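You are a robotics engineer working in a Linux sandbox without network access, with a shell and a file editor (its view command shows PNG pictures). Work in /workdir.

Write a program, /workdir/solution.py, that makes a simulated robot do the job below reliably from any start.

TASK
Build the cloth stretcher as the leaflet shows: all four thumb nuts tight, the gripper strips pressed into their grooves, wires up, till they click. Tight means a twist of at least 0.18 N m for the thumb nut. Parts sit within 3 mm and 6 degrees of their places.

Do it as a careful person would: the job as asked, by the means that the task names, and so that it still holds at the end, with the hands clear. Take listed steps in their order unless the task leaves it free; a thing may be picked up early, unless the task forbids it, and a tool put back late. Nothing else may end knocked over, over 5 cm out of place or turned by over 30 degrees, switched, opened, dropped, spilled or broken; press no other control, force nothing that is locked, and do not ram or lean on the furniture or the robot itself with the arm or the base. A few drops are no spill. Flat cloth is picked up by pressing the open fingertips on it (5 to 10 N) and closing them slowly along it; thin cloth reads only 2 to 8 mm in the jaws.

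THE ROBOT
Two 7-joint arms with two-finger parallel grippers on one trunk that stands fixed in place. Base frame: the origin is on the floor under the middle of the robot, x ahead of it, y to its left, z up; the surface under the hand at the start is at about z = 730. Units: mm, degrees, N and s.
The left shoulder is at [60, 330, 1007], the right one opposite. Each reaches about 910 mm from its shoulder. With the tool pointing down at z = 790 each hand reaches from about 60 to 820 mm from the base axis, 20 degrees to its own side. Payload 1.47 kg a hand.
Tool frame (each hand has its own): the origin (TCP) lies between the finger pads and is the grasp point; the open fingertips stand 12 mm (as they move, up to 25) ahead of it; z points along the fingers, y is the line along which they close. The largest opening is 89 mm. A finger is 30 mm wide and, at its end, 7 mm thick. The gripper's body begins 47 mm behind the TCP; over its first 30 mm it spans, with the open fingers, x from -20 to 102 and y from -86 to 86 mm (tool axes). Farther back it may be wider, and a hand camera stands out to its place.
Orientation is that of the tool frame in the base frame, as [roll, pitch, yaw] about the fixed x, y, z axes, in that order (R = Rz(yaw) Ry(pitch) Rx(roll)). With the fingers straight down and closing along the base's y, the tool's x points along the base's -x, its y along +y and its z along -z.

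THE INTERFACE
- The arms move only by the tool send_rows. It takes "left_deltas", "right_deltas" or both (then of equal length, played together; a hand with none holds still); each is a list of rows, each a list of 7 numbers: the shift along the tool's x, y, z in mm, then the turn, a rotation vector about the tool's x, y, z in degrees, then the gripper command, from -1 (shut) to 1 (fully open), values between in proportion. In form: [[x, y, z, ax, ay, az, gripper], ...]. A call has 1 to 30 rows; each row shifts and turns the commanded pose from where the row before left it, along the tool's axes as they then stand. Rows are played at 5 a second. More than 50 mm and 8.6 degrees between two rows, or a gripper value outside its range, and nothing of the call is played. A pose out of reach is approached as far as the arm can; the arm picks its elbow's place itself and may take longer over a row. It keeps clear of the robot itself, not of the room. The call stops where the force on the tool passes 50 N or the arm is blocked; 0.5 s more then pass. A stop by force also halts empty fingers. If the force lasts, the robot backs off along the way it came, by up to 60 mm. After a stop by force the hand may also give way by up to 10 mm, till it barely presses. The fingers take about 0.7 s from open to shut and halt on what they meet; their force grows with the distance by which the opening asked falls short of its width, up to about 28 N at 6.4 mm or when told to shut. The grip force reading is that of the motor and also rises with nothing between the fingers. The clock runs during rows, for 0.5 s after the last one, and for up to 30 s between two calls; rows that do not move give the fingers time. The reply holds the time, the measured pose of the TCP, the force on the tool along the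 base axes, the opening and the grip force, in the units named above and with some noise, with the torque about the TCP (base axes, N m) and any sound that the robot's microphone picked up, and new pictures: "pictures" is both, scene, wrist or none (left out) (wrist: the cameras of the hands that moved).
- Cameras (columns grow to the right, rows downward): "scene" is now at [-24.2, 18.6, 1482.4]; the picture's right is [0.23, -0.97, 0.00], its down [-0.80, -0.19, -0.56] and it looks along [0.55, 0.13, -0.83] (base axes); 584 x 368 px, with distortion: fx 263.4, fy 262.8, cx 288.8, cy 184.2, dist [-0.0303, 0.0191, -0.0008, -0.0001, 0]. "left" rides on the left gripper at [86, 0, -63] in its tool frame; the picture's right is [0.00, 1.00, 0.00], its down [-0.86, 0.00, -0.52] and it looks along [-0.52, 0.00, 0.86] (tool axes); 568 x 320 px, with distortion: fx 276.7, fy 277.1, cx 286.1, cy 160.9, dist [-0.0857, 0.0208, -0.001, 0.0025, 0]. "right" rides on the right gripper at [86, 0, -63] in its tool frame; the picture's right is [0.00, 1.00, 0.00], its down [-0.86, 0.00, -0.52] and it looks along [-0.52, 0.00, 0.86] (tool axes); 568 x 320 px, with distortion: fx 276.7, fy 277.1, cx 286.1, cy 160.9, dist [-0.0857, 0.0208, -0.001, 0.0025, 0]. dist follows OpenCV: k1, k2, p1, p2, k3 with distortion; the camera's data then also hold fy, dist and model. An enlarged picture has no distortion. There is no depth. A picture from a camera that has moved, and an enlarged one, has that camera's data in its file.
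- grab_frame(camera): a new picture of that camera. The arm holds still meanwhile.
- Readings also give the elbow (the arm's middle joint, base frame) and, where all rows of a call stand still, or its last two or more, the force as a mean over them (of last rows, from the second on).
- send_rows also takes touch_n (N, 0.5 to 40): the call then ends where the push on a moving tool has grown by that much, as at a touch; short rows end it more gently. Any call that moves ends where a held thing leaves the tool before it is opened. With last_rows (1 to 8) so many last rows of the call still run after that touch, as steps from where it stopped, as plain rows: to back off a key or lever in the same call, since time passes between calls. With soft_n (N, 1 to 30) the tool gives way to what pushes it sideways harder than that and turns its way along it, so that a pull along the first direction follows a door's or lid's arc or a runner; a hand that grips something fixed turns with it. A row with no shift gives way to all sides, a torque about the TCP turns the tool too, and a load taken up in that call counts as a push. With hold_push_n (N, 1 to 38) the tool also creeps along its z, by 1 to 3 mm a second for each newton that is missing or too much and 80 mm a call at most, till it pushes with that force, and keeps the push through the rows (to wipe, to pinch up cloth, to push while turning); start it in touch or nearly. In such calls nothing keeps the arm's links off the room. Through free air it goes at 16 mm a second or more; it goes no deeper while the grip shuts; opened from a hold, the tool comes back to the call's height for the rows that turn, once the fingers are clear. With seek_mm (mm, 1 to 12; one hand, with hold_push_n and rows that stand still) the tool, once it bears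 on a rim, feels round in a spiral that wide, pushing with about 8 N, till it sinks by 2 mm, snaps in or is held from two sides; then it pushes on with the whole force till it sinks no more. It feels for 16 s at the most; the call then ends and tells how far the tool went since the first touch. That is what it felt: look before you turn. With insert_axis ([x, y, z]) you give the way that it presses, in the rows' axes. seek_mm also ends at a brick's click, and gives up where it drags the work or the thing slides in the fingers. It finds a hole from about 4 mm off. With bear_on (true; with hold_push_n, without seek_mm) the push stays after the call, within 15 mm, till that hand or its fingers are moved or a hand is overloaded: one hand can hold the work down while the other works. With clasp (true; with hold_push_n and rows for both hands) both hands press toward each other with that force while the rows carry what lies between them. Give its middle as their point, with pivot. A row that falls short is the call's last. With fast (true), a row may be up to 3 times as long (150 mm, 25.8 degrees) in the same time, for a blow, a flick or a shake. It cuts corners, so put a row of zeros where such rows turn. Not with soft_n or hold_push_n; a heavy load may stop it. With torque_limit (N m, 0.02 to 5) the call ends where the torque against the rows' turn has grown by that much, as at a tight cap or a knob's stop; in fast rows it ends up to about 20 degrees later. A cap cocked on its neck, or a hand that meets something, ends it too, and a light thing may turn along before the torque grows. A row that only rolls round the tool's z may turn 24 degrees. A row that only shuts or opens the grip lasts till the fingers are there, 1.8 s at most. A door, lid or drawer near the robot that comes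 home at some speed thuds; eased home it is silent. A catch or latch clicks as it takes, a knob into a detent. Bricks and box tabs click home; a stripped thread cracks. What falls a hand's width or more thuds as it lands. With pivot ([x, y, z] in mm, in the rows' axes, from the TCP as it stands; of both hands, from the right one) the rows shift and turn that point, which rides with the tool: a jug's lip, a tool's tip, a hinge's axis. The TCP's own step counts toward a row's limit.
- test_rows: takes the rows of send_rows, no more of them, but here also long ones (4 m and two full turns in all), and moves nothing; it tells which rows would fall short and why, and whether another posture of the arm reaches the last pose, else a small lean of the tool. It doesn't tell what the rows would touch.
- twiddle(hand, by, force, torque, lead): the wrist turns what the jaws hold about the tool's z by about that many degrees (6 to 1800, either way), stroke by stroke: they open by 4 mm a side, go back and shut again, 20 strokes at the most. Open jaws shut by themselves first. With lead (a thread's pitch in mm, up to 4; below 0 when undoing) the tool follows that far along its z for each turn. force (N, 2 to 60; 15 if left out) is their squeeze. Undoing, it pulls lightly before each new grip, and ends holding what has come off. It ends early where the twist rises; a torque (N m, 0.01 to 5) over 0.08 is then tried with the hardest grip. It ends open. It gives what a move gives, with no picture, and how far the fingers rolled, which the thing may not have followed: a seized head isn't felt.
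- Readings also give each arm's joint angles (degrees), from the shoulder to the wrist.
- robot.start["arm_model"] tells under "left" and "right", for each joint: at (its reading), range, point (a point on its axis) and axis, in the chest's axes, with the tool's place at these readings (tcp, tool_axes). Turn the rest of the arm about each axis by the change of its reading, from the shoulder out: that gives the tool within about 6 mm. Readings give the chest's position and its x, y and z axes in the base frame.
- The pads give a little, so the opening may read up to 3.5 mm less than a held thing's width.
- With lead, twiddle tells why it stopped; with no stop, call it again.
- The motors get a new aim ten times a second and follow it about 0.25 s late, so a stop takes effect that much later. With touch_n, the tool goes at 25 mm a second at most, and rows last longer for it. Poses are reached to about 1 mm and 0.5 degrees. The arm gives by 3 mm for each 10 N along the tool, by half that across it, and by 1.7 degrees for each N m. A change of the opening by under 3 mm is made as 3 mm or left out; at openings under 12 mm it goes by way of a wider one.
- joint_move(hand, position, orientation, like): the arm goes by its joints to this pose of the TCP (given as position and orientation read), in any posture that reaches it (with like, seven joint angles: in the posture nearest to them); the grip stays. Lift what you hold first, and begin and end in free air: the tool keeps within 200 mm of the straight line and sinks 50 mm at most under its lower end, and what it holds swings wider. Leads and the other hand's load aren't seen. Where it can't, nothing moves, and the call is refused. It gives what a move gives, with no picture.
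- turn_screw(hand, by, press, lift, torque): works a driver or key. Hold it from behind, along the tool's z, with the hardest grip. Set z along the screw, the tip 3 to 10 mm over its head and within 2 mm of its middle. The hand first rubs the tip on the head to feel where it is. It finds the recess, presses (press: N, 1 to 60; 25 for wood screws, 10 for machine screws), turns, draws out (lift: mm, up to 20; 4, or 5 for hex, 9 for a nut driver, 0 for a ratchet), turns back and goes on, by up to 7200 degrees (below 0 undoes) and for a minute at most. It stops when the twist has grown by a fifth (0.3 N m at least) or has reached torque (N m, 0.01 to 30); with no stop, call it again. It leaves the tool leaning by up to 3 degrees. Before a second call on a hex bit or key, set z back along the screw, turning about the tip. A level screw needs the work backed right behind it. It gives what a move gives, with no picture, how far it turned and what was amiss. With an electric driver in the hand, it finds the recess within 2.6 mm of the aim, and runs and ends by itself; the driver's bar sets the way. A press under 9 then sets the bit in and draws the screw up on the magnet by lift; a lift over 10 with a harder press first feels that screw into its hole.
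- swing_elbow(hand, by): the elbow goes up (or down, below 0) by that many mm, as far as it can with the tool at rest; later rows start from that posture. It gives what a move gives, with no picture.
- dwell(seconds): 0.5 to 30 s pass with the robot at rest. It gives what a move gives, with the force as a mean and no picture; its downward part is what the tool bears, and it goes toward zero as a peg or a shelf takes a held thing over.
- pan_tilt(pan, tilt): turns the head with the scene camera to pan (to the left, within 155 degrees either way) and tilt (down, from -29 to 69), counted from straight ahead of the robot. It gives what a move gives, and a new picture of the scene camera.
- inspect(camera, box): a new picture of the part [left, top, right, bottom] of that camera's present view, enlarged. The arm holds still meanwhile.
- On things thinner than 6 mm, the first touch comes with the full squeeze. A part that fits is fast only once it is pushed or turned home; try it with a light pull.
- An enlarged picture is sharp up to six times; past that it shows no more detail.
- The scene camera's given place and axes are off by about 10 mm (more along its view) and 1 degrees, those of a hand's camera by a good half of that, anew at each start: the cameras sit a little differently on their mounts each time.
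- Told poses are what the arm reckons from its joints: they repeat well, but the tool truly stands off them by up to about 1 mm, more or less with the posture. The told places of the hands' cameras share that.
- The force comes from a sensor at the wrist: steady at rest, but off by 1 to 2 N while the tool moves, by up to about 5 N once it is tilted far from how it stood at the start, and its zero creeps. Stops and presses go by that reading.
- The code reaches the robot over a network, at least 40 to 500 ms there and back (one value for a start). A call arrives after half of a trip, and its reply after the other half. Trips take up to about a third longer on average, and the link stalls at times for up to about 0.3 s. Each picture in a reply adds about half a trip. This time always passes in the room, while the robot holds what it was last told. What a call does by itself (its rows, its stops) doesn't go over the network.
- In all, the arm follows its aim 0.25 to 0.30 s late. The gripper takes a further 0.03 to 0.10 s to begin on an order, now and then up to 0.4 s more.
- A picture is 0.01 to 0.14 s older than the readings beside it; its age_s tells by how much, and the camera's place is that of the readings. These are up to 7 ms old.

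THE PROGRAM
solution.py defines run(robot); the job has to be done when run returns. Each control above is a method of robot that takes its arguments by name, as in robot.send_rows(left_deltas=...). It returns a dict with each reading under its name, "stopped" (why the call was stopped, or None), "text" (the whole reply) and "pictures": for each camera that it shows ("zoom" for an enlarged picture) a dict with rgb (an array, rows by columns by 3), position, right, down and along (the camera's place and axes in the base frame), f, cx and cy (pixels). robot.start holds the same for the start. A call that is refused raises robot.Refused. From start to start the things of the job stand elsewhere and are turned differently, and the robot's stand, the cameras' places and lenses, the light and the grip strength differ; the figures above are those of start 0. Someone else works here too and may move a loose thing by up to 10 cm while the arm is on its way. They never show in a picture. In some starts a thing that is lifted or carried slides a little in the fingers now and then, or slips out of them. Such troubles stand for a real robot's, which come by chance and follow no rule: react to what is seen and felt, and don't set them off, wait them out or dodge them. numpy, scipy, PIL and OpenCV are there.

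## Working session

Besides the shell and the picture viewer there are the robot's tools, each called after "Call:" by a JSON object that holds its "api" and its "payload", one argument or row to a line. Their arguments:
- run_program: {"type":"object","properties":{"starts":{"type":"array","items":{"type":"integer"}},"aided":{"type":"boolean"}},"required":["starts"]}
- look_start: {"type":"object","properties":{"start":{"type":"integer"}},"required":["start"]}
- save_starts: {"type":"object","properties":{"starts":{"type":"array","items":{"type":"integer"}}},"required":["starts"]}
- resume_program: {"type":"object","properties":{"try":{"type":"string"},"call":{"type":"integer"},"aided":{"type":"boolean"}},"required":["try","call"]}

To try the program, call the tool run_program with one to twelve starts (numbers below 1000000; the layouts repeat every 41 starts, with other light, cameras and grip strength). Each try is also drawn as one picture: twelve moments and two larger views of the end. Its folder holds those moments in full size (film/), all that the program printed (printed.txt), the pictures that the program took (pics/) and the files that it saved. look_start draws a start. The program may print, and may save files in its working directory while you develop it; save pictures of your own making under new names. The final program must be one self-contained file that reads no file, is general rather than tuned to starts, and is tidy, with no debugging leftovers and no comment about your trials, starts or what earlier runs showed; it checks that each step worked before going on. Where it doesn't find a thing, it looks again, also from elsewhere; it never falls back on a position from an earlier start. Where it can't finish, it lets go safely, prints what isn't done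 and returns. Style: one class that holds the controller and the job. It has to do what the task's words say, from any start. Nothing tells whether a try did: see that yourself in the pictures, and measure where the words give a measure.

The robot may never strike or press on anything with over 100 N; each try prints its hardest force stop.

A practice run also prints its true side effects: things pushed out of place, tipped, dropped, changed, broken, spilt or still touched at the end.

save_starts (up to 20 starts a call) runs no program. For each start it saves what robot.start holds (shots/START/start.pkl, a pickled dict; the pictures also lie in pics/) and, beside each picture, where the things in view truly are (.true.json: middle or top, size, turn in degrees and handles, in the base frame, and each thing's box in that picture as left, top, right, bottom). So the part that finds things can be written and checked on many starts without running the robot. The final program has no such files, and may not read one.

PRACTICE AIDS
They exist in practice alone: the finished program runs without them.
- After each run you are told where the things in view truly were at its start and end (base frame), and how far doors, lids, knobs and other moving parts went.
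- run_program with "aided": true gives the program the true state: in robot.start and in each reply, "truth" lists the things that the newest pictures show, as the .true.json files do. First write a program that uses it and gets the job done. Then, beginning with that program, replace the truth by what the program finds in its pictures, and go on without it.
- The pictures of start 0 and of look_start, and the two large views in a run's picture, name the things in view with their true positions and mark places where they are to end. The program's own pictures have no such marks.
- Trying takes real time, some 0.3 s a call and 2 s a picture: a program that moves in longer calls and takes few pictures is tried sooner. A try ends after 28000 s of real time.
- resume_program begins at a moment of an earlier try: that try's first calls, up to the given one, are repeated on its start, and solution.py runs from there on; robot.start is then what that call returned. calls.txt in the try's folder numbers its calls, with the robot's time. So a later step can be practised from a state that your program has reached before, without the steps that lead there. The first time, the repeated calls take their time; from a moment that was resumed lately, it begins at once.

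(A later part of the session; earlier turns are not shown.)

```bash
cd /workdir && cat src/40_pick.py
```

```text
    # ------------------------------------------------------------ planning grasps

    @staticmethod
    def grasps(kind, pose):
        """Ways to take a part from its upper side, each with the tool's pose in the part's frame, the cheapest first."""
        shape, hold = SHAPES[kind], HOLDS[kind]
        middle = pose @ shift(*shape.middle)
        if kind == 'nut':
            flat = abs(pose[2, 2]) > .99
            yaws = range(0, 360, 15) if flat else heading(pose[:3, 2]) + np.array([0, 180])
            sides, width = [shift(*middle[:3, 3]) @ turn(z=yaw) for yaw in yaws], shape.size[1]
            heights, half = hold.heights, 7 * abs(pose[2, 2]) + 13 * norm(pose[:2, 2]) * (.6 if abs(pose[2, 2]) > .3 else 1)
        else:
            roll = max((0, 90, 180, 270), key=lambda roll: (middle @ turn(x=roll))[2, 2])
            sides = [middle @ turn(x=roll) @ turn(z=yaw) for yaw in (0, 180)]
            width, half = shape.size[[2, 1] if roll % 180 else [1, 2]] / (1, 2)
            heights = (3, 6, 9) if roll % 180 else hold.heights
        options = []
        ends = () if kind == 'nut' else (-.42 * shape.size[0], .42 * shape.size[0])
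        shallow = () if kind == 'nut' else (max(2 * half - 7, 9.4),)
        steepest = 60 if kind == 'nut' else 48
        for spot, (rank, height), lean in itertools.product(hold.spots + ends, enumerate(heights + shallow), range(-steepest, steepest + 1, 12)):
            tip = (height if height in shallow else min(height, max(2 * half - 6, 3))) - half + 16 * abs(np.sin(np.radians(lean)))
            ahead = 11 * np.clip(lean / 24, -1, 1) * (kind == 'nut')
            local = shift(spot - ahead, 0, tip) @ turn(y=lean) @ FINGERS_DOWN @ shift(z=-fingertip(width))
            for side in sides:
                tool = inverse(pose) @ side @ local
                if side is sides[0] and gap(placed((tool, gripper_boxes(width + 8)[-5:])), placed((np.eye(4), shape.bulk))) < 3:
                    break
                options.append(Record(tool=tool, width=width, firm=spot not in ends and height not in shallow,
                                      cost=(spot / 45) ** 2 + .4 * rank + 2 * (height in shallow) + abs(lean) / 24 + (lean / 30) ** 2))
        return sorted(options, key=lambda grasp: grasp.cost)

    def effort(self, hand, pose, width, obstacles, rise=0., twist_limit=150):
        """What it costs to work at this pose with the jaws this wide; infinite if out of reach or in the way of things."""
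        strain = max(self.strain(hand, shift(z=up) @ pose, twist_limit) for up in {0, rise})
        if strain == np.inf:
            return strain
        spans = gripper_boxes(width)
        spans[:, 0, 2] -= 40
        other = gap(placed((pose, spans)), self.parked[OTHER[hand]], 50)
        tips, body = gap(placed((pose, spans[:2])), obstacles, 5), gap(placed((pose, spans[2:])), obstacles, 15)
        return strain + (15 - body) / 10 + (50 - other) / 30 if tips > .9 and body > 3 and other > 0 else np.inf

    def pick_effort(self, hand, pose, grasp, obstacles):
        """The cost of taking a part that lies in this pose, and the opening to come with."""
        for room, extra in ((14, 0), (7, .7)):
            cost = self.effort(hand, pose @ grasp.tool, grasp.width + room, obstacles)
            if cost < np.inf:
                return cost + extra, grasp.width + room
        return np.inf, None

    def open_places(self, kind):
        taken = [part.place for part in self.parts if part.kind == kind and part.carrier == 'base']
        return [place for place in PLACES[kind] if all(apart(place, other)[0] > 1 for other in taken)]

    def best_place(self, hand, kind, grasp, obstacles):
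        """The easiest of the open places for a part in this grasp: its cost and the part's pose on the base."""
        options = [(np.inf, None)]
        if grasp.firm and -grasp.tool[2, 2] > (.98 if kind == 'nut' else .6) and abs(grasp.tool[2, 1]) < .1:
            for place in self.open_places(kind):
                yaws = [-self.polar(hand, self.base.pose @ place @ grasp.tool)[5]] if kind == 'nut' else (0, 180)
                for yaw in yaws:
                    tool = self.base.pose @ place @ shift(z=1.5) @ turn(z=yaw) @ grasp.tool
                    cost = self.effort(hand, tool, grasp.width + 8, obstacles, HOLDS[kind].depth + 12)
                    options.append((cost, place @ turn(z=yaw)))
        return min(options, key=lambda option: option[0])

    def direct_plan(self, part, pose):
        """The best hand and grasp to take a part from this pose straight to a place, or None."""
        obstacles, best = self.obstacles([part]), None
        for grasp, hand in itertools.product(self.grasps(part.kind, pose), HANDS):
            if best and grasp.cost >= best.cost:
                break
            if self.strain(hand, pose @ grasp.tool) < np.inf:
                cost = grasp.cost + self.best_place(hand, part.kind, grasp, obstacles)[0]
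                if cost < (best.cost if best else np.inf):
                    effort, opening = self.pick_effort(hand, pose, grasp, obstacles)
                    if cost + effort < (best.cost if best else np.inf):
                        best = Plan(hand, grasp, opening, cost + effort)
        return best

    def pick_plans(self, part, pose, extra=()):
        """All ways to take a part up from this pose, roughly the best first."""
        obstacles = self.obstacles([part], extra)
        for grasp, hand in itertools.product(self.grasps(part.kind, pose), HANDS):
            effort, opening = self.pick_effort(hand, pose, grasp, obstacles)
            if effort < np.inf:
                yield Plan(hand, grasp, opening, grasp.cost + effort)

    def loose_plans(self, part):
        """Ways to take a bar with the jaws level and askew to it, so that it falls into line as they close."""
        obstacles, body = self.obstacles([part]), placed((part.pose, part.shape.bulk))
        roll = wrap(np.degrees(np.arctan2(part.pose[2, 1], part.pose[2, 2])), 90)
        level = part.pose @ shift(*part.shape.middle) @ turn(x=-roll) @ shift(*-part.shape.middle)
        for grasp, skew, hand in itertools.product(self.grasps(part.kind, level), (0, 15, -15, 30, -30, 45, -45), HANDS):
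            pivot = apply(level @ grasp.tool, (0, 0, fingertip(grasp.width)))
            pose = shift(*pivot) @ turn(z=skew) @ shift(*-pivot) @ level
            tool = pose @ grasp.tool
            if self.strain(hand, tool) < np.inf and gap(placed((shift(z=9) @ pose, part.shape.bulk)), obstacles, 1) > 0:
                openings = (width for width in np.arange(grasp.width + 10, OPEN, 6)
                            if gap(placed((tool @ shift(z=9), gripper_boxes(width)[:2])), body, 5) > 3)
                opening = next(openings, None)
                if opening and (effort := self.effort(hand, tool, opening, obstacles)) < np.inf:
                    climbs = gap(placed((shift(z=2) @ pose, part.shape.bulk)), obstacles, 1) < 0
                    yield Plan(hand, grasp, opening, grasp.cost + effort + abs(skew) / 20 + 2 * climbs, inverse(part.pose) @ pose)

    def free_spots(self, part):
        """Level poses on the mat with room around the part, those between the hands first."""
        obstacles, spots = self.obstacles([part], self.building_site(part.kind)), []
        room = part.shape.bulk + [[-16], [16]]
        room[:, :, 2] = 1.5, 60
        here = inverse(self.mat.pose) @ self.pose_of(part)
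        nearby = [shift(*here[:2, 3]) @ turn(z=heading(here[:3, 0])) @ shift(0, y) for y in (14, -14, 11, -11, 20, -20)]
        depth, yaws = (100, (0,)) if part.kind == 'nut' else (150, (0, 45, 90, 135))
        grid = [shift(x, y) @ turn(z=yaw) for x in range(-depth, depth + 1, 25) for y in range(-425, 426, 25) for yaw in yaws]
        grid.sort(key=lambda spot: max(norm((apply(self.mat.pose, spot[:3, 3]) - self.shoulder[hand])[:2]) for hand in HANDS))
        for spot in (nearby if part.kind == 'brace' else []) + grid:
            pose = self.mat.pose @ shift(z=8) @ spot
            overhang = abs(apply(spot, [(s * .3 * part.shape.size[0], 0, 0) for s in (-1, 1)]))[:, :2] - (160, 435)
            if overhang.max() <= 0 and gap(placed((pose, room)), obstacles, 1) > 0:
                spots.append(pose)
        return spots

    @staticmethod
    def rests(kind, grasp):
        """Costs and poses over a spot in which a part in this grasp can be let go. A tilted nut falls flat by itself."""
        axis = unit(grasp.tool[:3, 1] * (1, 1, 0)) if kind == 'nut' else np.array([1., 0, 0])
        hand = gripper_boxes(grasp.width + 10)
        for angle in (0, 30, -30, 90, -90, 180) if kind == 'nut' else (0, 90, -90, 180):
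            rest = turn(*angle * axis) @ shift(*-SHAPES[kind].middle)
            tool, underside = rest @ grasp.tool, lowest(rest, SHAPES[kind].bulk)
            drop = max(0, underside - lowest(tool, hand[:2]) + 1.5)
            if tool[2, 2] < -.45 and abs(tool[2, 1]) < .5 and drop < 6 and lowest(tool, hand[2:]) > underside - drop + 3:
                yield (angle / 20) ** 2 + drop / 2 + 6 * (1 + tool[2, 2]), shift(z=drop - underside) @ rest

    def way_down(self, part, plans, good=lambda pose: True):
        """One of the plans and a pose on a free spot to lay the part down in: upright and such that good(pose), or handy to turn further."""
        def turning_grasps(rest):
            return [grasp for grasp in self.grasps(part.kind, rest) if part.kind != 'nut'
                    or any(turned[2, 2] > rest[2, 2] + .5 for _, turned in self.rests(part.kind, grasp))][:12]

        options = sorted(((plan.cost + cost, plan, rest) for plan in plans for cost, rest in self.rests(part.kind, plan.grasp)),
                         key=lambda option: option[0])
        options = [option for option in options if option[0] < options[0][0] + 6]
        options = [option for hand in HANDS for option in [option for option in options if option[1].hand == hand][:5]]
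        options = [(plan, rest, turning_grasps(rest) if rest[2, 2] < .8 else None) for _, plan, rest in sorted(options, key=lambda option: option[0])]
        obstacles, spots = self.obstacles([part]), self.free_spots(part)
        good_spot = functools.cache(lambda k: good(spots[k]))
        for limit, k, (plan, rest, grasps) in itertools.product((1.5, 4), range(min(len(spots), 160)), options):
            poses = [spots[k] @ turn(z=yaw) @ rest for yaw in range(0, 360, 45 if part.kind == 'nut' else 180)]
            efforts = [self.effort(plan.hand, pose @ plan.grasp.tool, plan.grasp.width + 10, obstacles, 25) for pose in poses]
            for effort, pose in sorted(zip(efforts, poses), key=lambda option: option[0]):
                if effort < limit and (good_spot(k) if grasps is None else any(
                        self.pick_effort(hand, pose, grasp, obstacles)[0] < limit for grasp in grasps for hand in HANDS)):
                    return plan, pose
        return None, None

    # ------------------------------------------------------------ taking up and putting down

    def take(self, part, plan):
        """Takes a part up: the grip, a short lift and a look at how it sits."""
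        hand = plan.hand
        self.park(OTHER[hand])
        part.origin = part.pose @ plan.askew
        self.seize(part, plan)
        self.tug(hand)
        self.lift(hand)
        self.feel(hand, self.snap(hand))

    def tug(self, hand):
        """Tries a nut or strip that lies at one of its places with a light pull. If it holds, it is let go and counts as seated."""
        part, start = self.held[hand], self.aim[hand]
        for place in self.open_places(part.kind) if part.kind in SMALL else ():
            offset = apply(inverse(self.base.pose @ place), self.pose_of(part)[:3, 3])
            if norm(offset - 2 * UP) < 8 and self.line(hand, shift(z=5) @ start, (1.6, 1), touch_n=3)['stopped']:
                self.line(hand, start, (2, 1))
                self.let_go(hand, 'base')
                part.place, part.pose, part.fast = place, place @ shift(z=max(offset[2], 0)), part.kind == 'strip'
                raise Trouble(f'the {part.kind} holds fast in its place')

    def lift(self, hand):
        """Lifts the held part straight up; if something is over it, first back along the fingers or along its length."""
        def room(step):
            path = [step / 2 + 4 * UP] + [step + height * UP for height in (4, 20, 40, 60, 80)]
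            return min(-1, *[self.clearance(hand, shift(*point) @ start, obstacles) for point in path])

        start, obstacles, along = self.aim[hand], self.obstacles(), self.pose_of(self.held[hand])[:3, 0]
        step = max(0 * UP, -55 * start[:3, 2], *[distance * along for distance in (25, -25, 50, -50)], key=room)
        if step.any():
            self.line(hand, shift(*step + 4 * UP) @ start, (5, 3), touch_n=15)
        self.back_off(hand, shift(z=30) @ self.aim[hand], (8, 3))

    def seize(self, part, plan):
        """Grips a part after a last look and a guarded approach."""
        hand, grasp = plan.hand, plan.grasp
        self.grip[hand] = 2 * plan.opening / OPEN - 1
        self.travel(hand, self.pose_of(part) @ plan.askew @ grasp.tool @ shift(z=-55))
        view, before = self.snap(hand), part.pose
        result = self.fit([view], [part], [(part, (1.2, 1.2, .6, .5, .5, .7))], (3, 2, 1.2, .8))[0]
        self.note('seize', result, self.tint([view], part))
        if result.share < .3 or result.share + self.tint([view], part) < .85:
            part.pose = before
            raise Trouble(f'the {part.kind} is no longer where it was')
        goal = self.pose_of(part) @ plan.askew @ grasp.tool
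        self.close_on(hand, goal, grasp.width, part.kind)
        part.pose = inverse(grasp.tool)
        part.pose[[0, 2], 3] -= (inverse(goal) @ self.tool(hand))[[0, 2], 3]
        part.carrier, part.grasp, self.held[hand] = hand, grasp, part

    def reach_in(self, hand, goal, kind):
        """Moves the open fingers in around something, ready to stop at a touch."""
        self.line(hand, goal @ shift(z=-24))
        if self.line(hand, goal, (5, 3), touch_n=7)['stopped'] and apart(self.tool(hand), goal)[0] > 2:
            self.line(hand, goal @ shift(z=-55))
            self.give_up(hand, goal, f'the fingers met something beside the {kind}')

    def close_on(self, hand, goal, width, kind):
        opening = self.width(hand)
        self.reach_in(hand, goal, kind)
        self.set_jaws(hand, 0)
        if not -4.5 < self.width(hand) - width < 4:
            self.set_jaws(hand, max(opening, self.width(hand) + 8))
            self.line(hand, goal @ shift(z=-55))
            self.give_up(hand, goal, f'the fingers did not close well on the {kind}')

    def back_off(self, hand, pose, pace=(12, 4)):
        """A straight move to a pose, or as near to it as the arm reaches."""
        self.line(hand, self.reachable(hand, pose), pace)

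    def feel(self, hand, view):
        """Checks how the held part sits between the pads, and follows it if it has slid."""
        part = self.held[hand]
        share = self.fit([view], [part], [(part, (.6, .3, .6, .3, .3, .3))], (2, 1.4, 1, .7))[0].share
        for sigma in (1.5, 5):
            if share < .65:
                before = part.pose
                self.search([view], part, np.eye(3), (sigma, .2, .7 * sigma, .2, sigma, .2))
                better = self.fit([view], [part], [(part, (1, .3, 1, .3, 1, .3))], (1.5, 1, .7))[0].share
                share, part.pose = (better, part.pose) if better > share + .15 else (share, before)
        self.follow_slide([view], part)
        part.grasp = Record(tool=inverse(part.pose), width=part.grasp.width, firm=part.grasp.firm, cost=0.)

    def follow_slide(self, views, part):
        """Looks for a tall held part further out along the fingers, and takes that pose if it fits clearly better."""
        def merit():
            return self.search(views, part, np.eye(3), (.2, .1, .2, .1, .2, .1)) + self.fit(views, [part], [], (.7,))[0].share

        if part.kind in SMALL:
            return
        start, fingers = part.pose, placed((np.eye(4), gripper_boxes(part.grasp.width - 6)[:2]))
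        options = [(merit() + .35, 0, start)]
        for slide in range(3, 40, 6):
            if gap(placed((shift(z=slide - 3) @ start, part.shape.bulk)), fingers) < 0:
                part.pose = shift(z=slide) @ start
                self.search(views, part, np.eye(3), (3, .2, 2.5, .2, 4, .2))
                self.fit(views, [part], [(part, (1, .3, 1, .3, 1, .3))], (1.5, 1, .7))
                options.append((merit(), slide, part.pose))
        part.pose = max(options)[2]

    def carry(self, hand, pose):
        """Brings the held part to a pose. A tall one may slide far on the way, so it is looked at before the last of its descent."""
        part = self.held[hand]
        if part.kind not in SMALL:
            self.travel(hand, self.reachable(hand, shift(z=part.shape.size[2] / 2) @ pose @ inverse(part.pose)))
            self.feel(hand, self.snap(hand))
        self.travel(hand, pose @ inverse(part.pose))

    def let_go(self, hand, carrier=None, room=10):
        """Opens the jaws a little and backs away along the fingers."""
        part, tool = self.held[hand], self.tool(hand)
        self.releases.append((part.kind, self.pose_of(part)[:3, 3]))
        part.pose = (inverse(self.base.pose) if carrier else np.eye(4)) @ tool @ part.pose
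        part.carrier, self.held[hand] = carrier, None
        self.set_jaws(hand, part.grasp.width + room)
        self.back_off(hand, self.aim[hand] @ shift(z=-48))

    def put_down(self, hand, pose):
        """Sets the held part down in this pose."""
        part = self.held[hand]
        self.carry(hand, shift(z=20) @ pose)
        self.feel(hand, self.snap(hand))
        goal = pose @ inverse(part.pose)
        self.line(hand, shift(z=10) @ goal)
        self.line(hand, shift(z=-1.5) @ goal, (3, 3), touch_n=3)
        self.let_go(hand)
        part.sure = False

    def set_aside(self, hand, good=lambda pose: True):
        """Lays the held part down on a free spot."""
        part = self.held[hand]
        plans = [Plan(hand, part.grasp)]
        poses = self.way_down(part, plans, good)[1], self.way_down(part, plans)[1], part.origin
        self.put_down(hand, next(pose for pose in poses if pose is not None))

    def move_aside(self, part, good):
        """Lays a part down anew, the right way up or nearer to that, and such that good(pose); tells whether there was a way."""
        if part.kind != 'nut' and part.pose[2, 2] < .5 and self.roll_over(part, good):
            return True
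        plans = list(self.pick_plans(part, part.pose))
        askew = itertools.islice(self.loose_plans(part), 40) if part.kind != 'nut' and all(plan.cost > 4 for plan in plans) else ()
        plan, pose = self.way_down(part, [*plans, *askew], good)
        if plan:
            self.take(part, plan)
            self.put_down(plan.hand, pose)
        return plan is not None or (not plans and self.drag(part))

    def fingertip_poses(self, point):
        """Poses that set the shut fingertips down on a point, each with a cost."""
        for yaw, lean in itertools.product(range(0, 360, 30), (0, 12, -12, 24, -24, 40, -40)):
            pose = point @ turn(z=yaw) @ turn(y=lean) @ FINGERS_DOWN @ shift(-13 * np.sign(lean), 0, -fingertip(0))
            yield abs(lean) / 12 + abs(wrap(yaw, 180)) / 90, pose

    def drags(self, part):
        """Ways to draw a part over the ground, the best first: hand, pose of the shut fingertips, step, and whether they go behind it.

        They press on its top unless that would topple it.
        """
        obstacles, middle, sizes = self.obstacles([part]), apply(part.pose, part.shape.middle), part.shape.size
        height = abs(part.pose[2, 2]) * sizes[2] + norm(part.pose[2, int(part.kind != 'nut'):2]) * sizes[1]
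        top = shift(*middle + height / 2 * UP) @ turn(z=heading(part.pose[:3, 0]))
        now, options = gap(placed((part.pose, part.shape.bulk)), obstacles), []
        tall = part.kind != 'nut' and height > .8 * abs(part.pose[2, 1:3]) @ sizes[:0:-1]
        for distance, angle in itertools.product((20, 40, 70), range(0, 360, 90 if tall else 45)):
            step = distance * (top @ turn(z=angle))[:3, 0]
            way = [placed((shift(*share * step + 2 * UP) @ part.pose, part.shape.bulk)) for share in (.25, .5, .75, 1)]
            inward = self.ground(middle + 2 * step) > self.table or step @ (self.mat.pose[:3, 3] - middle) > 0
            if inward and min(gap(body, obstacles) for body in way) > min(now, 0) - 1:
                plans = itertools.islice(self.pick_plans(part, shift(*step) @ part.pose), 4)
                far = min(norm(middle + step - shoulder) for shoulder in self.shoulder.values())
                options.append((min((plan.cost for plan in plans), default=far / 20) + distance / 40, len(options), step, tall and angle % 180 > 0))
        for _, _, step, behind in sorted(options):
            points = [shift(*(4 - height) * UP - back * unit(step)) @ top for back in (20, 28, 36)] if behind else [top]
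            stages = (0, self.obstacles() if behind else obstacles), (.5, obstacles), (1, obstacles)
            touches = [(cost + k / 2 + sum(self.effort(hand, shift(*share * step) @ pose, 0, things) for share, things in stages), hand, pose)
                       for k, point in enumerate(points) for cost, pose in self.fingertip_poses(point) for hand in HANDS]
            cost, hand, pose = min(touches, key=lambda touch: touch[0])
            if cost < np.inf:
                yield hand, pose, step, behind

    def drag(self, part):
        """Draws a part that cannot be gripped into the open; tells whether there was a way."""
        way = next(self.drags(part), None)
        if not way:
            return False
        hand, pose, step, behind = way
        self.park(OTHER[hand])
        self.grip[hand] = -1.
        self.travel(hand, pose @ shift(z=-50))
        if behind:
            self.reach_in(hand, pose, part.kind)
            self.line(hand, shift(*step) @ pose, (4, 2), touch_n=10)
        else:
            self.line(hand, shift(z=6) @ pose)
            if self.line(hand, shift(z=-8) @ pose, (2, 2), touch_n=3)['stopped']:
                rows = self.still(hand, 4) + self.rows(hand, [self.aim[hand], shift(*step) @ self.aim[hand]], (4, 2))
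                self.send(hand, rows, hold_push_n=5, insert_axis=(-pose[2, :3]).tolist())
        part.pose, part.sure = shift(*.7 * (self.tool(hand) - pose)[:2, 3]) @ part.pose, False
        self.back_off(hand, shift(z=6) @ self.aim[hand] @ shift(z=-45))
        return True

    def handovers(self, part, plan):
        """Ways to pass a bar to the other hand a quarter turn nearer to upright: cost, the bar's pose and the other's grasp."""
        giver, taker, obstacles = plan.hand, OTHER[plan.hand], self.obstacles([part])
        faces = [turn(x=roll) for roll in (0, 90, -90, 180)]
        first = min(faces, key=lambda face: face[:3, 2] @ plan.grasp.tool[:3, 2])
        second = next(face for face in faces if abs(face[:3, 2] @ first[:3, 2]) < .5)
        fingers = placed((plan.grasp.tool, gripper_boxes(plan.grasp.width + 14)))
        grasps = [grasp for grasp in self.grasps(part.kind, inverse(second)) if grasp.firm
                  and gap(placed((grasp.tool, gripper_boxes(grasp.width + 14))), fingers) > 10][:4]
        sides = [np.array([0, s * SIDE[giver], 1]) / np.sqrt(2) for s in (1, -1)]
        normals = [first[:3, 2], second[:3, 2]]
        slant = frame(np.c_[(*sides, np.cross(*sides))] @ np.c_[(*normals, np.cross(*normals))].T, 0)
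        for grasp, x, y, z, yaw in itertools.product(grasps, (400, 480), (-120, 0, 120), (80, 190), (-20, 0, 20)):
            pose = shift(x, y, self.table + z) @ turn(z=yaw) @ slant
            tools = (giver, pose @ plan.grasp.tool), (taker, pose @ grasp.tool)
            cost = grasp.cost + z / 100 + sum(self.strain(hand, tool) + (self.polar(hand, tool)[5] / 120) ** 2 for hand, tool in tools)
            if cost < np.inf and gap(placed((pose, part.shape.bulk), *[(tool, gripper_boxes(50)) for _, tool in tools]), obstacles) > 25:
                yield cost, pose, grasp

    def roll_over(self, part, good):
        """Turns a bar that lies on its side or back by passing it from hand to hand; tells whether there was a way."""
        plans = sorted(self.pick_plans(part, part.pose), key=lambda plan: plan.cost)[:16]
        options = [(plan.cost + cost, plan, pose, grasp) for plan in plans for cost, pose, grasp in self.handovers(part, plan)]
        if not options:
            return False
        _, plan, pose, grasp = min(options, key=lambda option: option[0])
        giver, taker = plan.hand, OTHER[plan.hand]
        self.take(part, plan)
        self.travel(giver, pose @ inverse(part.pose))
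        self.feel(giver, self.snap(giver))
        self.seize(part, Plan(taker, grasp, grasp.width + 14))
        self.held[giver] = None
        self.set_jaws(giver, plan.grasp.width + 14)
        self.back_off(giver, self.aim[giver] @ shift(z=-70))
        self.park(giver)
        self.feel(taker, self.snap(taker))
        self.set_aside(taker, good)
        return True
```

```bash
cd /workdir && cat src/50_build.py src/60_fasten.py src/70_run.py
```

```text
    # ------------------------------------------------------------ making room

    def studs_in_reach(self, pose, limit):
        """Whether a hand that points straight down reaches each stud of a base in this pose."""
        return all(min(norm(self.wrist(hand, pose @ place @ shift(z=50) @ FINGERS_DOWN)) for hand in HANDS) < limit for place in PLACES['nut'])

    def working_pose(self):
        """Where the base has to stand for all studs to be in reach: as near as can be to where it is."""
        fixtures = placed(*[(f.pose, f.boxes) for f in self.fixtures])
        if not self.studs_in_reach(self.base.pose, 636):
            for step in sorted(itertools.product(range(-110, 1, 5), range(-60, 61, 5)), key=norm):
                pose = shift(*step) @ self.base.pose
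                if self.studs_in_reach(pose, 628) and gap(placed((pose @ shift(z=9), FINISHED)), fixtures) > 7:
                    return pose
        return self.base.pose

    def building_site(self, kind):
        """The room that the stretcher takes up by the time this kind of part is due, on its way to the working pose too."""
        if kind in ('cheek', 'brace'):
            return [(self.base.pose @ place, SHAPES['cheek'].bulk) for place in PLACES['cheek']]
        goal = self.working_pose()
        return [(blend(self.base.pose, goal, share), FINISHED) for share in (0, .5, 1)]

    def hemmed_in(self, part, pose, site):
        """Whether a part in this pose is in the stretcher's way, or would be hard to take from beside it."""
        room = gap(placed((pose, part.shape.bulk)), placed(*site), 90)
        if not 8 < room < 90:
            return room <= 8
        enough = max(3, min((plan.cost for plan in itertools.islice(self.pick_plans(part, pose), 12)), default=np.inf) + .5)
        return enough < np.inf and not any(plan.cost < enough for plan in self.pick_plans(part, pose, site))

    def count_try(self, part):
        """Notes a try at a loose part. After every third at one spot, the next search passes over that spot."""
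        note = part.kind, part.pose[:3, 3]
        self.setbacks.append(note)
        if self.noted(self.setbacks, part.kind, part.pose) % 3 == 0:
            self.mirages += [note] * 2

    def make_room(self):
        """Moves the parts that would be hemmed in, while they are still easy to take."""
        for part in self.loose():
            site = self.building_site(part.kind)
            if part.kind != 'cheek' and self.hemmed_in(part, part.pose, site):
                part = part if part.sure else self.examine(part)
                if self.hemmed_in(part, part.pose, site):
                    self.count_try(part)
                    self.move_aside(part, lambda pose: not self.hemmed_in(part, pose, site))

    def slide_base(self, goal):
        """Slides the stretcher over the mat by its brace."""
        brace = next(part for part in self.built() if part.kind == 'brace')
        obstacles, width, options = self.obstacles([brace]), brace.shape.size[1], []
        for hand, yaw, spot in itertools.product(HANDS, (0, 180), (0, -25, 25)):
            grasp = brace.place @ turn(z=yaw) @ shift(spot, 0, 20) @ FINGERS_DOWN @ shift(z=-fingertip(width))
            cost = self.effort(hand, self.base.pose @ grasp, width + 14, obstacles, 75) + self.strain(hand, shift(z=75) @ goal @ grasp)
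            options.append((cost + abs(spot) / 25, len(options), hand, grasp))
        cost, _, hand, grasp = min(options)
        if cost == np.inf:
            raise Trouble('no hand reaches the brace to slide the stretcher')
        self.hover(hand, shift(z=75) @ self.base.pose @ grasp, width + 14, brace)
        self.close_on(hand, self.base.pose @ grasp, width, 'brace')
        before = self.tool(hand)
        self.line(hand, shift(*(goal - self.base.pose)[:2, 3]) @ self.aim[hand], (4, 2), touch_n=20)
        self.base.pose = shift(*(self.tool(hand) - before)[:2, 3]) @ self.base.pose
        self.set_jaws(hand, width + 14)
        self.back_off(hand, shift(z=75) @ self.aim[hand])
        self.sight(hand, brace, brace.place)

    def hover(self, hand, pose, opening, part):
        """Takes an empty hand to a pose over a part of the stretcher and sights that part."""
        self.park(OTHER[hand])
        self.grip[hand] = 2 * opening / OPEN - 1
        self.travel(hand, pose)
        return self.sight(hand, part, part.place)

    # ------------------------------------------------------------ building

    def fetch(self, kind):
        """Takes up a part of this kind in a grasp that suits one of its places; returns the hand."""
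        if not self.loose(kind):
            self.mirages.clear()
            self.misfits.clear()
            self.vain_searches += 1
            raise Trouble(f'no loose {kind} is in sight')
        part = min(self.loose(kind), key=lambda part: (
            self.noted(self.setbacks, kind, part.pose) + norm(part.pose[:2, 3] - (300, 0)) / 400 - part.score))

        def handy(pose):
            plan = self.direct_plan(part, pose) if kind != 'nut' or pose[2, 2] > .995 else None
            return plan is not None and plan.cost < 3.5

        for moves_left in range(4, -1, -1):
            part = self.examine(part)
            self.count_try(part)
            if handy(part.pose) or not moves_left or not self.move_aside(part, handy):
                break
        plan = self.direct_plan(part, part.pose)
        if not plan:
            raise Trouble(f'there is no way to take the {kind} to its place')
        self.take(part, plan)
        return plan.hand

    def watch(self, hand, part, place):
        """Brings the free hand to where its camera sees this place from the side."""
        watcher, goal = OTHER[hand], self.base.pose @ place
        marks = apply(goal, [(x * part.shape.size[0] / 2, 0, HOLDS[part.kind].depth + 4) for x in (-1.05, -.8, .8, 1.05)])
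        target, solids = marks.mean(0), self.obstacles(extra=self.arm(hand)[:2])
        aims = []
        for bearing, tilt, further in itertools.product(range(45, 136, 15), (62, 52, 42), (1, 1.3)):
            aim = (turn(z=SIDE[watcher] * bearing) @ turn(y=tilt))[:3, 2] * further
            lengthwise = 0 if part.kind == 'nut' else (unit(aim[:2]) @ goal[:2, 0]) ** 2
            aims.append((aim, .7 * lengthwise + (62 - tilt) / 25 + further + 4 * hidden(marks, target + 310 * aim, solids).mean()))
        stand = self.viewpoint(watcher, target, 310, aims, beside=self.whole_arm(hand, room=20))
        if stand.cost < np.inf:
            self.grip[watcher] = 1.
            self.travel(watcher, stand.pose, optional=True)

    def side_views(self, camera, part, place):
        """Enlarged views of a part and its place, end by end."""
        half, station = part.shape.size[0] / 2, Record(pose=np.eye(4), kind='error')
        spans = [(-half, half)] if half < 100 or camera == 'scene' else [(-half, 0), (0, half)]
        poses = self.pose_of(part), self.base.pose @ place
        marks = [[apply(pose, (x, 0, z)) for pose in poses for x in span for z in (0, part.shape.size[2])] for span in spans]
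        return [view for points in marks if (view := self.zoom_on(camera, points, 22, station))]

    def find_tilt(self, views, cheek):
        """Sets a cheek to the tilt in its slot that fits the views best."""
        options = []
        for tilt in (0, 2, -2, 4, -4):
            cheek.pose = cheek.place @ turn(x=tilt)
            share = self.fit(views, [cheek], [(cheek, (.4, .4, .3, 1, .05, .15))], (1.6, 1, .7))[0].share
            options.append((share - .01 * abs(tilt), tilt, cheek.pose))
            if share > .85:
                break
        cheek.pose = max(options)[2]

    def sight(self, hand, part, place):
        """Finds the part, the base and the parts that take it, from all three cameras at once."""
        views = [self.snap(hand), *self.side_views(OTHER[hand], part, place), *self.side_views('scene', part, place)]
        for view in views[1:]:
            view.tools[hand] = views[0].tools[hand]
        seats = [other for other in self.built() if other.kind in HOLDS[part.kind].seats and other.carrier]
        frames = [(self.base, (1.5, 1.5, .7, .1, .1, .4)), *self.stations(views[::-1], (1, 1, 1, .15, .15, .15))]
        for other in self.built():
            if other.fast and other.kind != 'nut' and not any(other is seat for seat in seats):
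                other.pose = other.place
        self.locate_base(views, frames, without=part)
        for seat in seats:
            if seat.kind == 'cheek':
                self.find_tilt(views, seat)
        frames += [(seat, (.4, .4, .1, .5 if seat.kind == 'cheek' else .05, .05, .15)) for seat in seats]
        parts = [part] + [other for other in self.built() if other is not part]
        loose = (3, .4, 2, .4, 2, .4) if part.carrier == hand else (1, 1, 1, 1, 1, 1)
        result = self.fit(views, parts, [(part, loose), *frames], (2.5, 1.6, 1, .7, .5))[0]
        if result.share < .75:
            if part.carrier == hand:
                self.follow_slide(views, part)
            self.search(views, part, np.eye(3), 2 * np.array(loose))
            result = self.fit(views, parts, [(part, loose), *frames], (2.5, 1.6, 1, .7, .5))[0]
        return result

    def ends(self, part, place):
        """Where the two ends of a part's underside are, from their places and in the frame of the place."""
        ends = np.array([(s * min(100, part.shape.size[0] / 2), 0, 0) for s in (-1, 1)])
        return apply(inverse(self.base.pose @ place) @ self.pose_of(part), ends) - ends

    def rims(self, kind, place):
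        """How far the two rims that take a part's ends truly lie from their places, in the frame of the place."""
        seats = [part for part in self.built() if part.kind in HOLDS[kind].seats and part.carrier]
        offsets = np.zeros((2, 3))
        for k, s in enumerate((-1, 1) if seats else ()):
            rim = s * min(100, SHAPES[kind].size[0] / 2), 0, HOLDS[kind].rim
            seat = min(seats, key=lambda seat: abs(apply(inverse(seat.place) @ place, rim)[1]))
            offsets[k] = apply(inverse(place) @ seat.pose @ inverse(seat.place) @ place, rim) - rim
        return offsets

    def way_in(self, part, place, scatter=None):
        """Tool poses that take the held part into its place: the end far from the fingers first, each end aimed at its own rim.

        The aim is set off by scatter (along, and across at each end); without it, the way goes on from where the part is.
        """
        hold, half = HOLDS[part.kind], min(100, part.shape.size[0] / 2)
        first = int(part.grasp.tool[0, 3] < 0)
        drops = np.radians(hold.slope) * half * np.array([-1, 1]) * (2 * first - 1)
        rims, ends = self.rims(part.kind, place), self.ends(part, place)
        top = min(hold.depth + 6, (ends[:, 2] + drops * ramp(ends[:, 2].mean(), hold.level - 3, hold.level)).max())
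        marks = top, hold.rim + .5, hold.rim - .8, hold.rim - 5, hold.rim - 8, hold.level, hold.level - 3, -2.5
        heights = np.array(sorted((z for z in marks if -2.5 <= z <= top), reverse=True))
        settled = np.clip(rims[:, 0].mean(), -.5, .5)
        along = np.interp(heights - hold.rim, (-8, -5, -.8, .5), (settled, rims[1 - first, 0], rims[1 - first, 0], rims[first, 0]))
        along += ends[:, 0].mean() - along[0] if scatter is None else scatter[0]
        across = ends[:, 1] if scatter is None else rims[:, 1] + scatter[1:]
        yaw = np.degrees(np.diff(across)[0] / 2 / half) * (part.kind != 'nut')
        slopes = np.degrees(drops[1] / half) * ramp(heights, hold.level - 3, hold.level)
        return [self.base.pose @ place @ shift(x, across.mean(), z) @ turn(0, slope, yaw) @ inverse(part.pose)
                for x, z, slope in zip(along, heights, slopes)]

    def insert(self, hand, place):
        """Lowers the held part into its place. On a rim it feels round for the way in; failing that, it lifts and aims anew."""
        part, hold, chance = self.held[hand], HOLDS[self.held[hand].kind], np.random.default_rng(0)
        before, move = np.inf, None
        for attempt in range(24):
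            if self.sight(hand, part, place).share < .45:
                raise Trouble(f'the {part.kind} does not show well in the fingers')
            ends = self.ends(part, place)
            heights = ends[:, 2]
            if heights.min() < hold.depth + 2 and abs(ends - self.rims(part.kind, place))[:, :2].max() > 3.5:
                self.line(hand, shift(z=hold.depth + 10 - heights.min()) @ self.aim[hand], (4, 2))
                move = None
                continue
            if heights.max() < hold.home:
                return
            if move and (move == 'aim' or before - heights.mean() > 1.5):
                move = 'push'
            else:
                move = 'feel' if move == 'push' and heights.min() > hold.home - 1 else 'aim'
            before = heights.mean()
            if move == 'feel':
                self.send(hand, self.still(hand, 5), hold_push_n=8, seek_mm=3, insert_axis=(-self.tool(hand)[2, :3]).tolist())
            elif move == 'push':
                self.lower(hand, self.way_in(part, place), 7)
            else:
                self.line(hand, shift(z=3) @ self.aim[hand], (3, 2))
                self.lower(hand, self.way_in(part, place, min(.1 * attempt, .8) * chance.standard_normal(3).clip(-2, 2)), 4)
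            self.note('insert', attempt, self.ends(part, place)[:, 2].mean(), self.ends(part, place), self.rims(part.kind, place)[:, :2], self.load(hand), move)
        raise Trouble(f'the {part.kind} does not go into its place')

    def lower(self, hand, path, force):
        self.line(hand, path[0], (4, 2))
        self.send(hand, self.rows(hand, [self.aim[hand], *path[1:]], (1.6, 1)) + self.still(hand), touch_n=force)

    def add(self, kind):
        """Fetches a part, sets it in its place and checks that it stays there when let go."""
        hand = self.fetch(kind)
        part = self.held[hand]
        cost, place = self.best_place(hand, kind, part.grasp, self.obstacles())
        if cost == np.inf:
            raise Trouble(f'the {kind} has slid too far in the fingers')
        self.carry(hand, shift(z=HOLDS[kind].depth + 12) @ self.base.pose @ place)
        if kind != 'nut':
            self.watch(hand, part, place)
        self.insert(hand, place)
        part.place = place
        self.let_go(hand, 'base')
        part.pose = part.pose if kind == 'nut' else place
        self.check_seated(part, self.sight(hand, part, place))
        part.fast = kind not in SMALL

    def check_seated(self, part, sighting):
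        """Checks that a part shows in its place, and low enough."""
        ends = self.ends(part, part.place)
        self.note('confirm', sighting, ends)
        if sighting.share < .5 or ends[:, 2].max() > HOLDS[part.kind].home or abs(ends[:, :2]).max() > 2.5:
            self.unseat(part)

    def unseat(self, part):
        """A part that is not in its place counts as loose again."""
        part.pose, part.carrier, part.sure = self.pose_of(part), None, False
        self.misfits.append((part.kind, part.pose[:3, 3]))
        raise Trouble(f'the {part.kind} does not sit in its place')

    # ------------------------------------------------------------ fastening

    def tighten(self, nut):
        """Turns a nut down its stud till the twist rises, and checks that it bears on the rail. One that spins there is not on its thread."""
        def around(hand, height):
            axis = (self.base.pose @ nut.place @ shift(*self.rims('nut', nut.place).mean(0)[:2], height + 3))[:3, 3]
            return shift(*axis) @ turn(z=heading(axis - self.shoulder[hand]) + 75) @ FINGERS_DOWN @ shift(z=-fingertip(width))

        width, tight, idle = nut.shape.size[1], False, 0
        hand = min(HANDS, key=lambda hand: self.strain(hand, around(hand, 24)) + apart(self.tool(hand), around(hand, 24))[0] / 500)
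        for _ in range(7):
            self.check_seated(nut, self.hover(hand, around(hand, 24), width + 12, nut))
            height = self.ends(nut, nut.place)[:, 2].mean()
            if tight and height < 2.5:
                nut.fast = True
                return
            if idle > 1:
                self.unseat(nut)
            self.reach_in(hand, around(hand, max(height, 0)), 'nut')
            reply = self.call('twiddle', hand=hand, by=1200, force=15, torque=TIGHT, lead=THREAD_PITCH)
            tight = 'rose to the torque' in (reply['stopped'] or '')
            idle += height < 1.5 and not tight
            nut.pose = nut.place @ shift(z=max(0, height - THREAD_PITCH * reply.get('fingers rolled', 0) / 360))
            self.back_off(hand, shift(z=22) @ self.aim[hand])
        raise Trouble('the nut does not get tight')

    def press_pose(self, strip, spot):
        """The best hand, and its pose in the base's frame, to press on a spot along a strip with shut fingers."""
        obstacles, options = self.obstacles([strip]), []
        for hand, (cost, pose) in itertools.product(HANDS, self.fingertip_poses(strip.place @ shift(spot, 0, 16))):
            cost += self.effort(hand, self.base.pose @ pose, 0, obstacles, 30)
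            options.append((cost + apart(self.tool(hand), self.base.pose @ pose)[0] / 1000, len(options), hand, pose))
        if min(options)[0] == np.inf:
            raise Trouble('no hand reaches the strip to press it')
        return min(options)[2:]

    def press(self, strip):
        """Presses a strip down, a little harder at each step, till it clicks."""
        for spot in (0, -30, 30):
            hand, pose = self.press_pose(strip, spot)
            self.check_seated(strip, self.hover(hand, shift(z=30) @ self.base.pose @ pose, 0, strip))
            self.line(hand, shift(z=6) @ self.base.pose @ pose)
            heard = self.line(hand, shift(z=-5) @ self.base.pose @ pose, (1.6, 2), touch_n=4).get('heard', '')
            while 'snap' not in heard and self.load(hand)[2] < HARDEST_PRESS and (self.tool(hand) - self.base.pose @ pose)[2, 3] > -6:
                step = np.r_[(GIVE * self.load(hand))[:2], -2.5]
                heard = self.line(hand, shift(*step) @ self.aim[hand], (1.3, 2)).get('heard', '')
            self.note('pressed', heard, self.load(hand), (self.tool(hand) - self.base.pose @ pose)[:3, 3])
            empty = self.load(hand)[2] < 10
            self.line(hand, shift(z=35) @ self.aim[hand], (6, 2))
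            if 'snap' in heard:
                strip.pose, strip.fast = strip.place, True
                return
            if empty:
                break
        self.unseat(strip)

    # ------------------------------------------------------------ the job

    def get_ready(self):
        for hand in HANDS:
            self.unwind(hand)
        self.calibrate()

    def next_step(self, kind):
        """Does the next thing that this step of the leaflet needs."""
        unfastened = [part for part in self.built() if part.kind == kind and not part.fast]
        if unfastened and kind in SMALL:
            (self.tighten if kind == 'nut' else self.press)(unfastened[0])
        elif unfastened:
            part = unfastened[0]
            stand = self.best_viewpoint(self.pose_of(part)[:3, 3], 300, self.about(UP))
            self.check_seated(part, self.hover(stand.hand, stand.pose, OPEN, part))
            part.fast = True
        else:
            self.make_room()
            if kind not in ('cheek', 'brace') and apart(self.working_pose(), self.base.pose)[0] > 1:
                self.slide_base(self.working_pose())
            self.add(kind)

    def missing(self, kind):
        return len(PLACES[kind]) - sum(part.kind == kind and part.fast for part in self.parts)

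    def free_hands(self):
        """Draws both hands back and lays down what they hold."""
        for hand in sorted(HANDS, key=lambda hand: -self.tool(hand)[2, 3]):
            part = self.held[hand]
            if part:
                self.feel(hand, self.snap(hand))
            else:
                self.set_jaws(hand, max(self.width(hand) + 8, 20))
            if self.clearance(hand, self.tool(hand), self.obstacles()) < 10:
                self.back_off(hand, shift(z=20 + (HOLDS[part.kind].depth if part else 20)) @ self.aim[hand], (5, 3))
        for hand in HANDS:
            if self.held[hand]:
                self.park(OTHER[hand])
                self.set_aside(hand)

    def persist(self, done, step, tries):
        """Repeats a step till done() holds. After a trouble it frees the hands and looks the table over."""
        shaken = False
        while not done():
            try:
                if shaken and self.mat:
                    self.free_hands()
                    self.survey()
                shaken = False
                step()
                self.dead_ends, self.vain_searches = [], 0
            except Trouble as trouble:
                self.note('TROUBLE', trouble)
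                shaken, tries = True, tries - 1
                if not tries or self.vain_searches > 3:
                    raise

    def run(self):
        try:
            self.persist(lambda: self.fixtures, self.get_ready, 3)
            home = self.base.pose
            for kind in PLACES:
                for left in reversed(range(len(PLACES[kind]))):
                    self.persist(lambda: self.missing(kind) <= left, lambda: self.next_step(kind), 10)
            self.persist(lambda: apart(self.base.pose, home)[0] < 40, lambda: self.slide_base(home), 2)
        except Trouble as trouble:
            print(f'Stopped: {trouble}.')
        for leave in (self.free_hands, *[lambda hand=hand: self.park(hand) for hand in HANDS]):
            try:
                leave()
            except Trouble as trouble:
                print(f'While leaving: {trouble}.')
        undone = [f'{self.missing(kind)} x {kind}' for kind in PLACES if self.missing(kind)]
        print('Not done: ' + ', '.join(undone) + '.' if undone else 'The stretcher is built.')


def run(robot):
    StretcherJob(robot).run()
```

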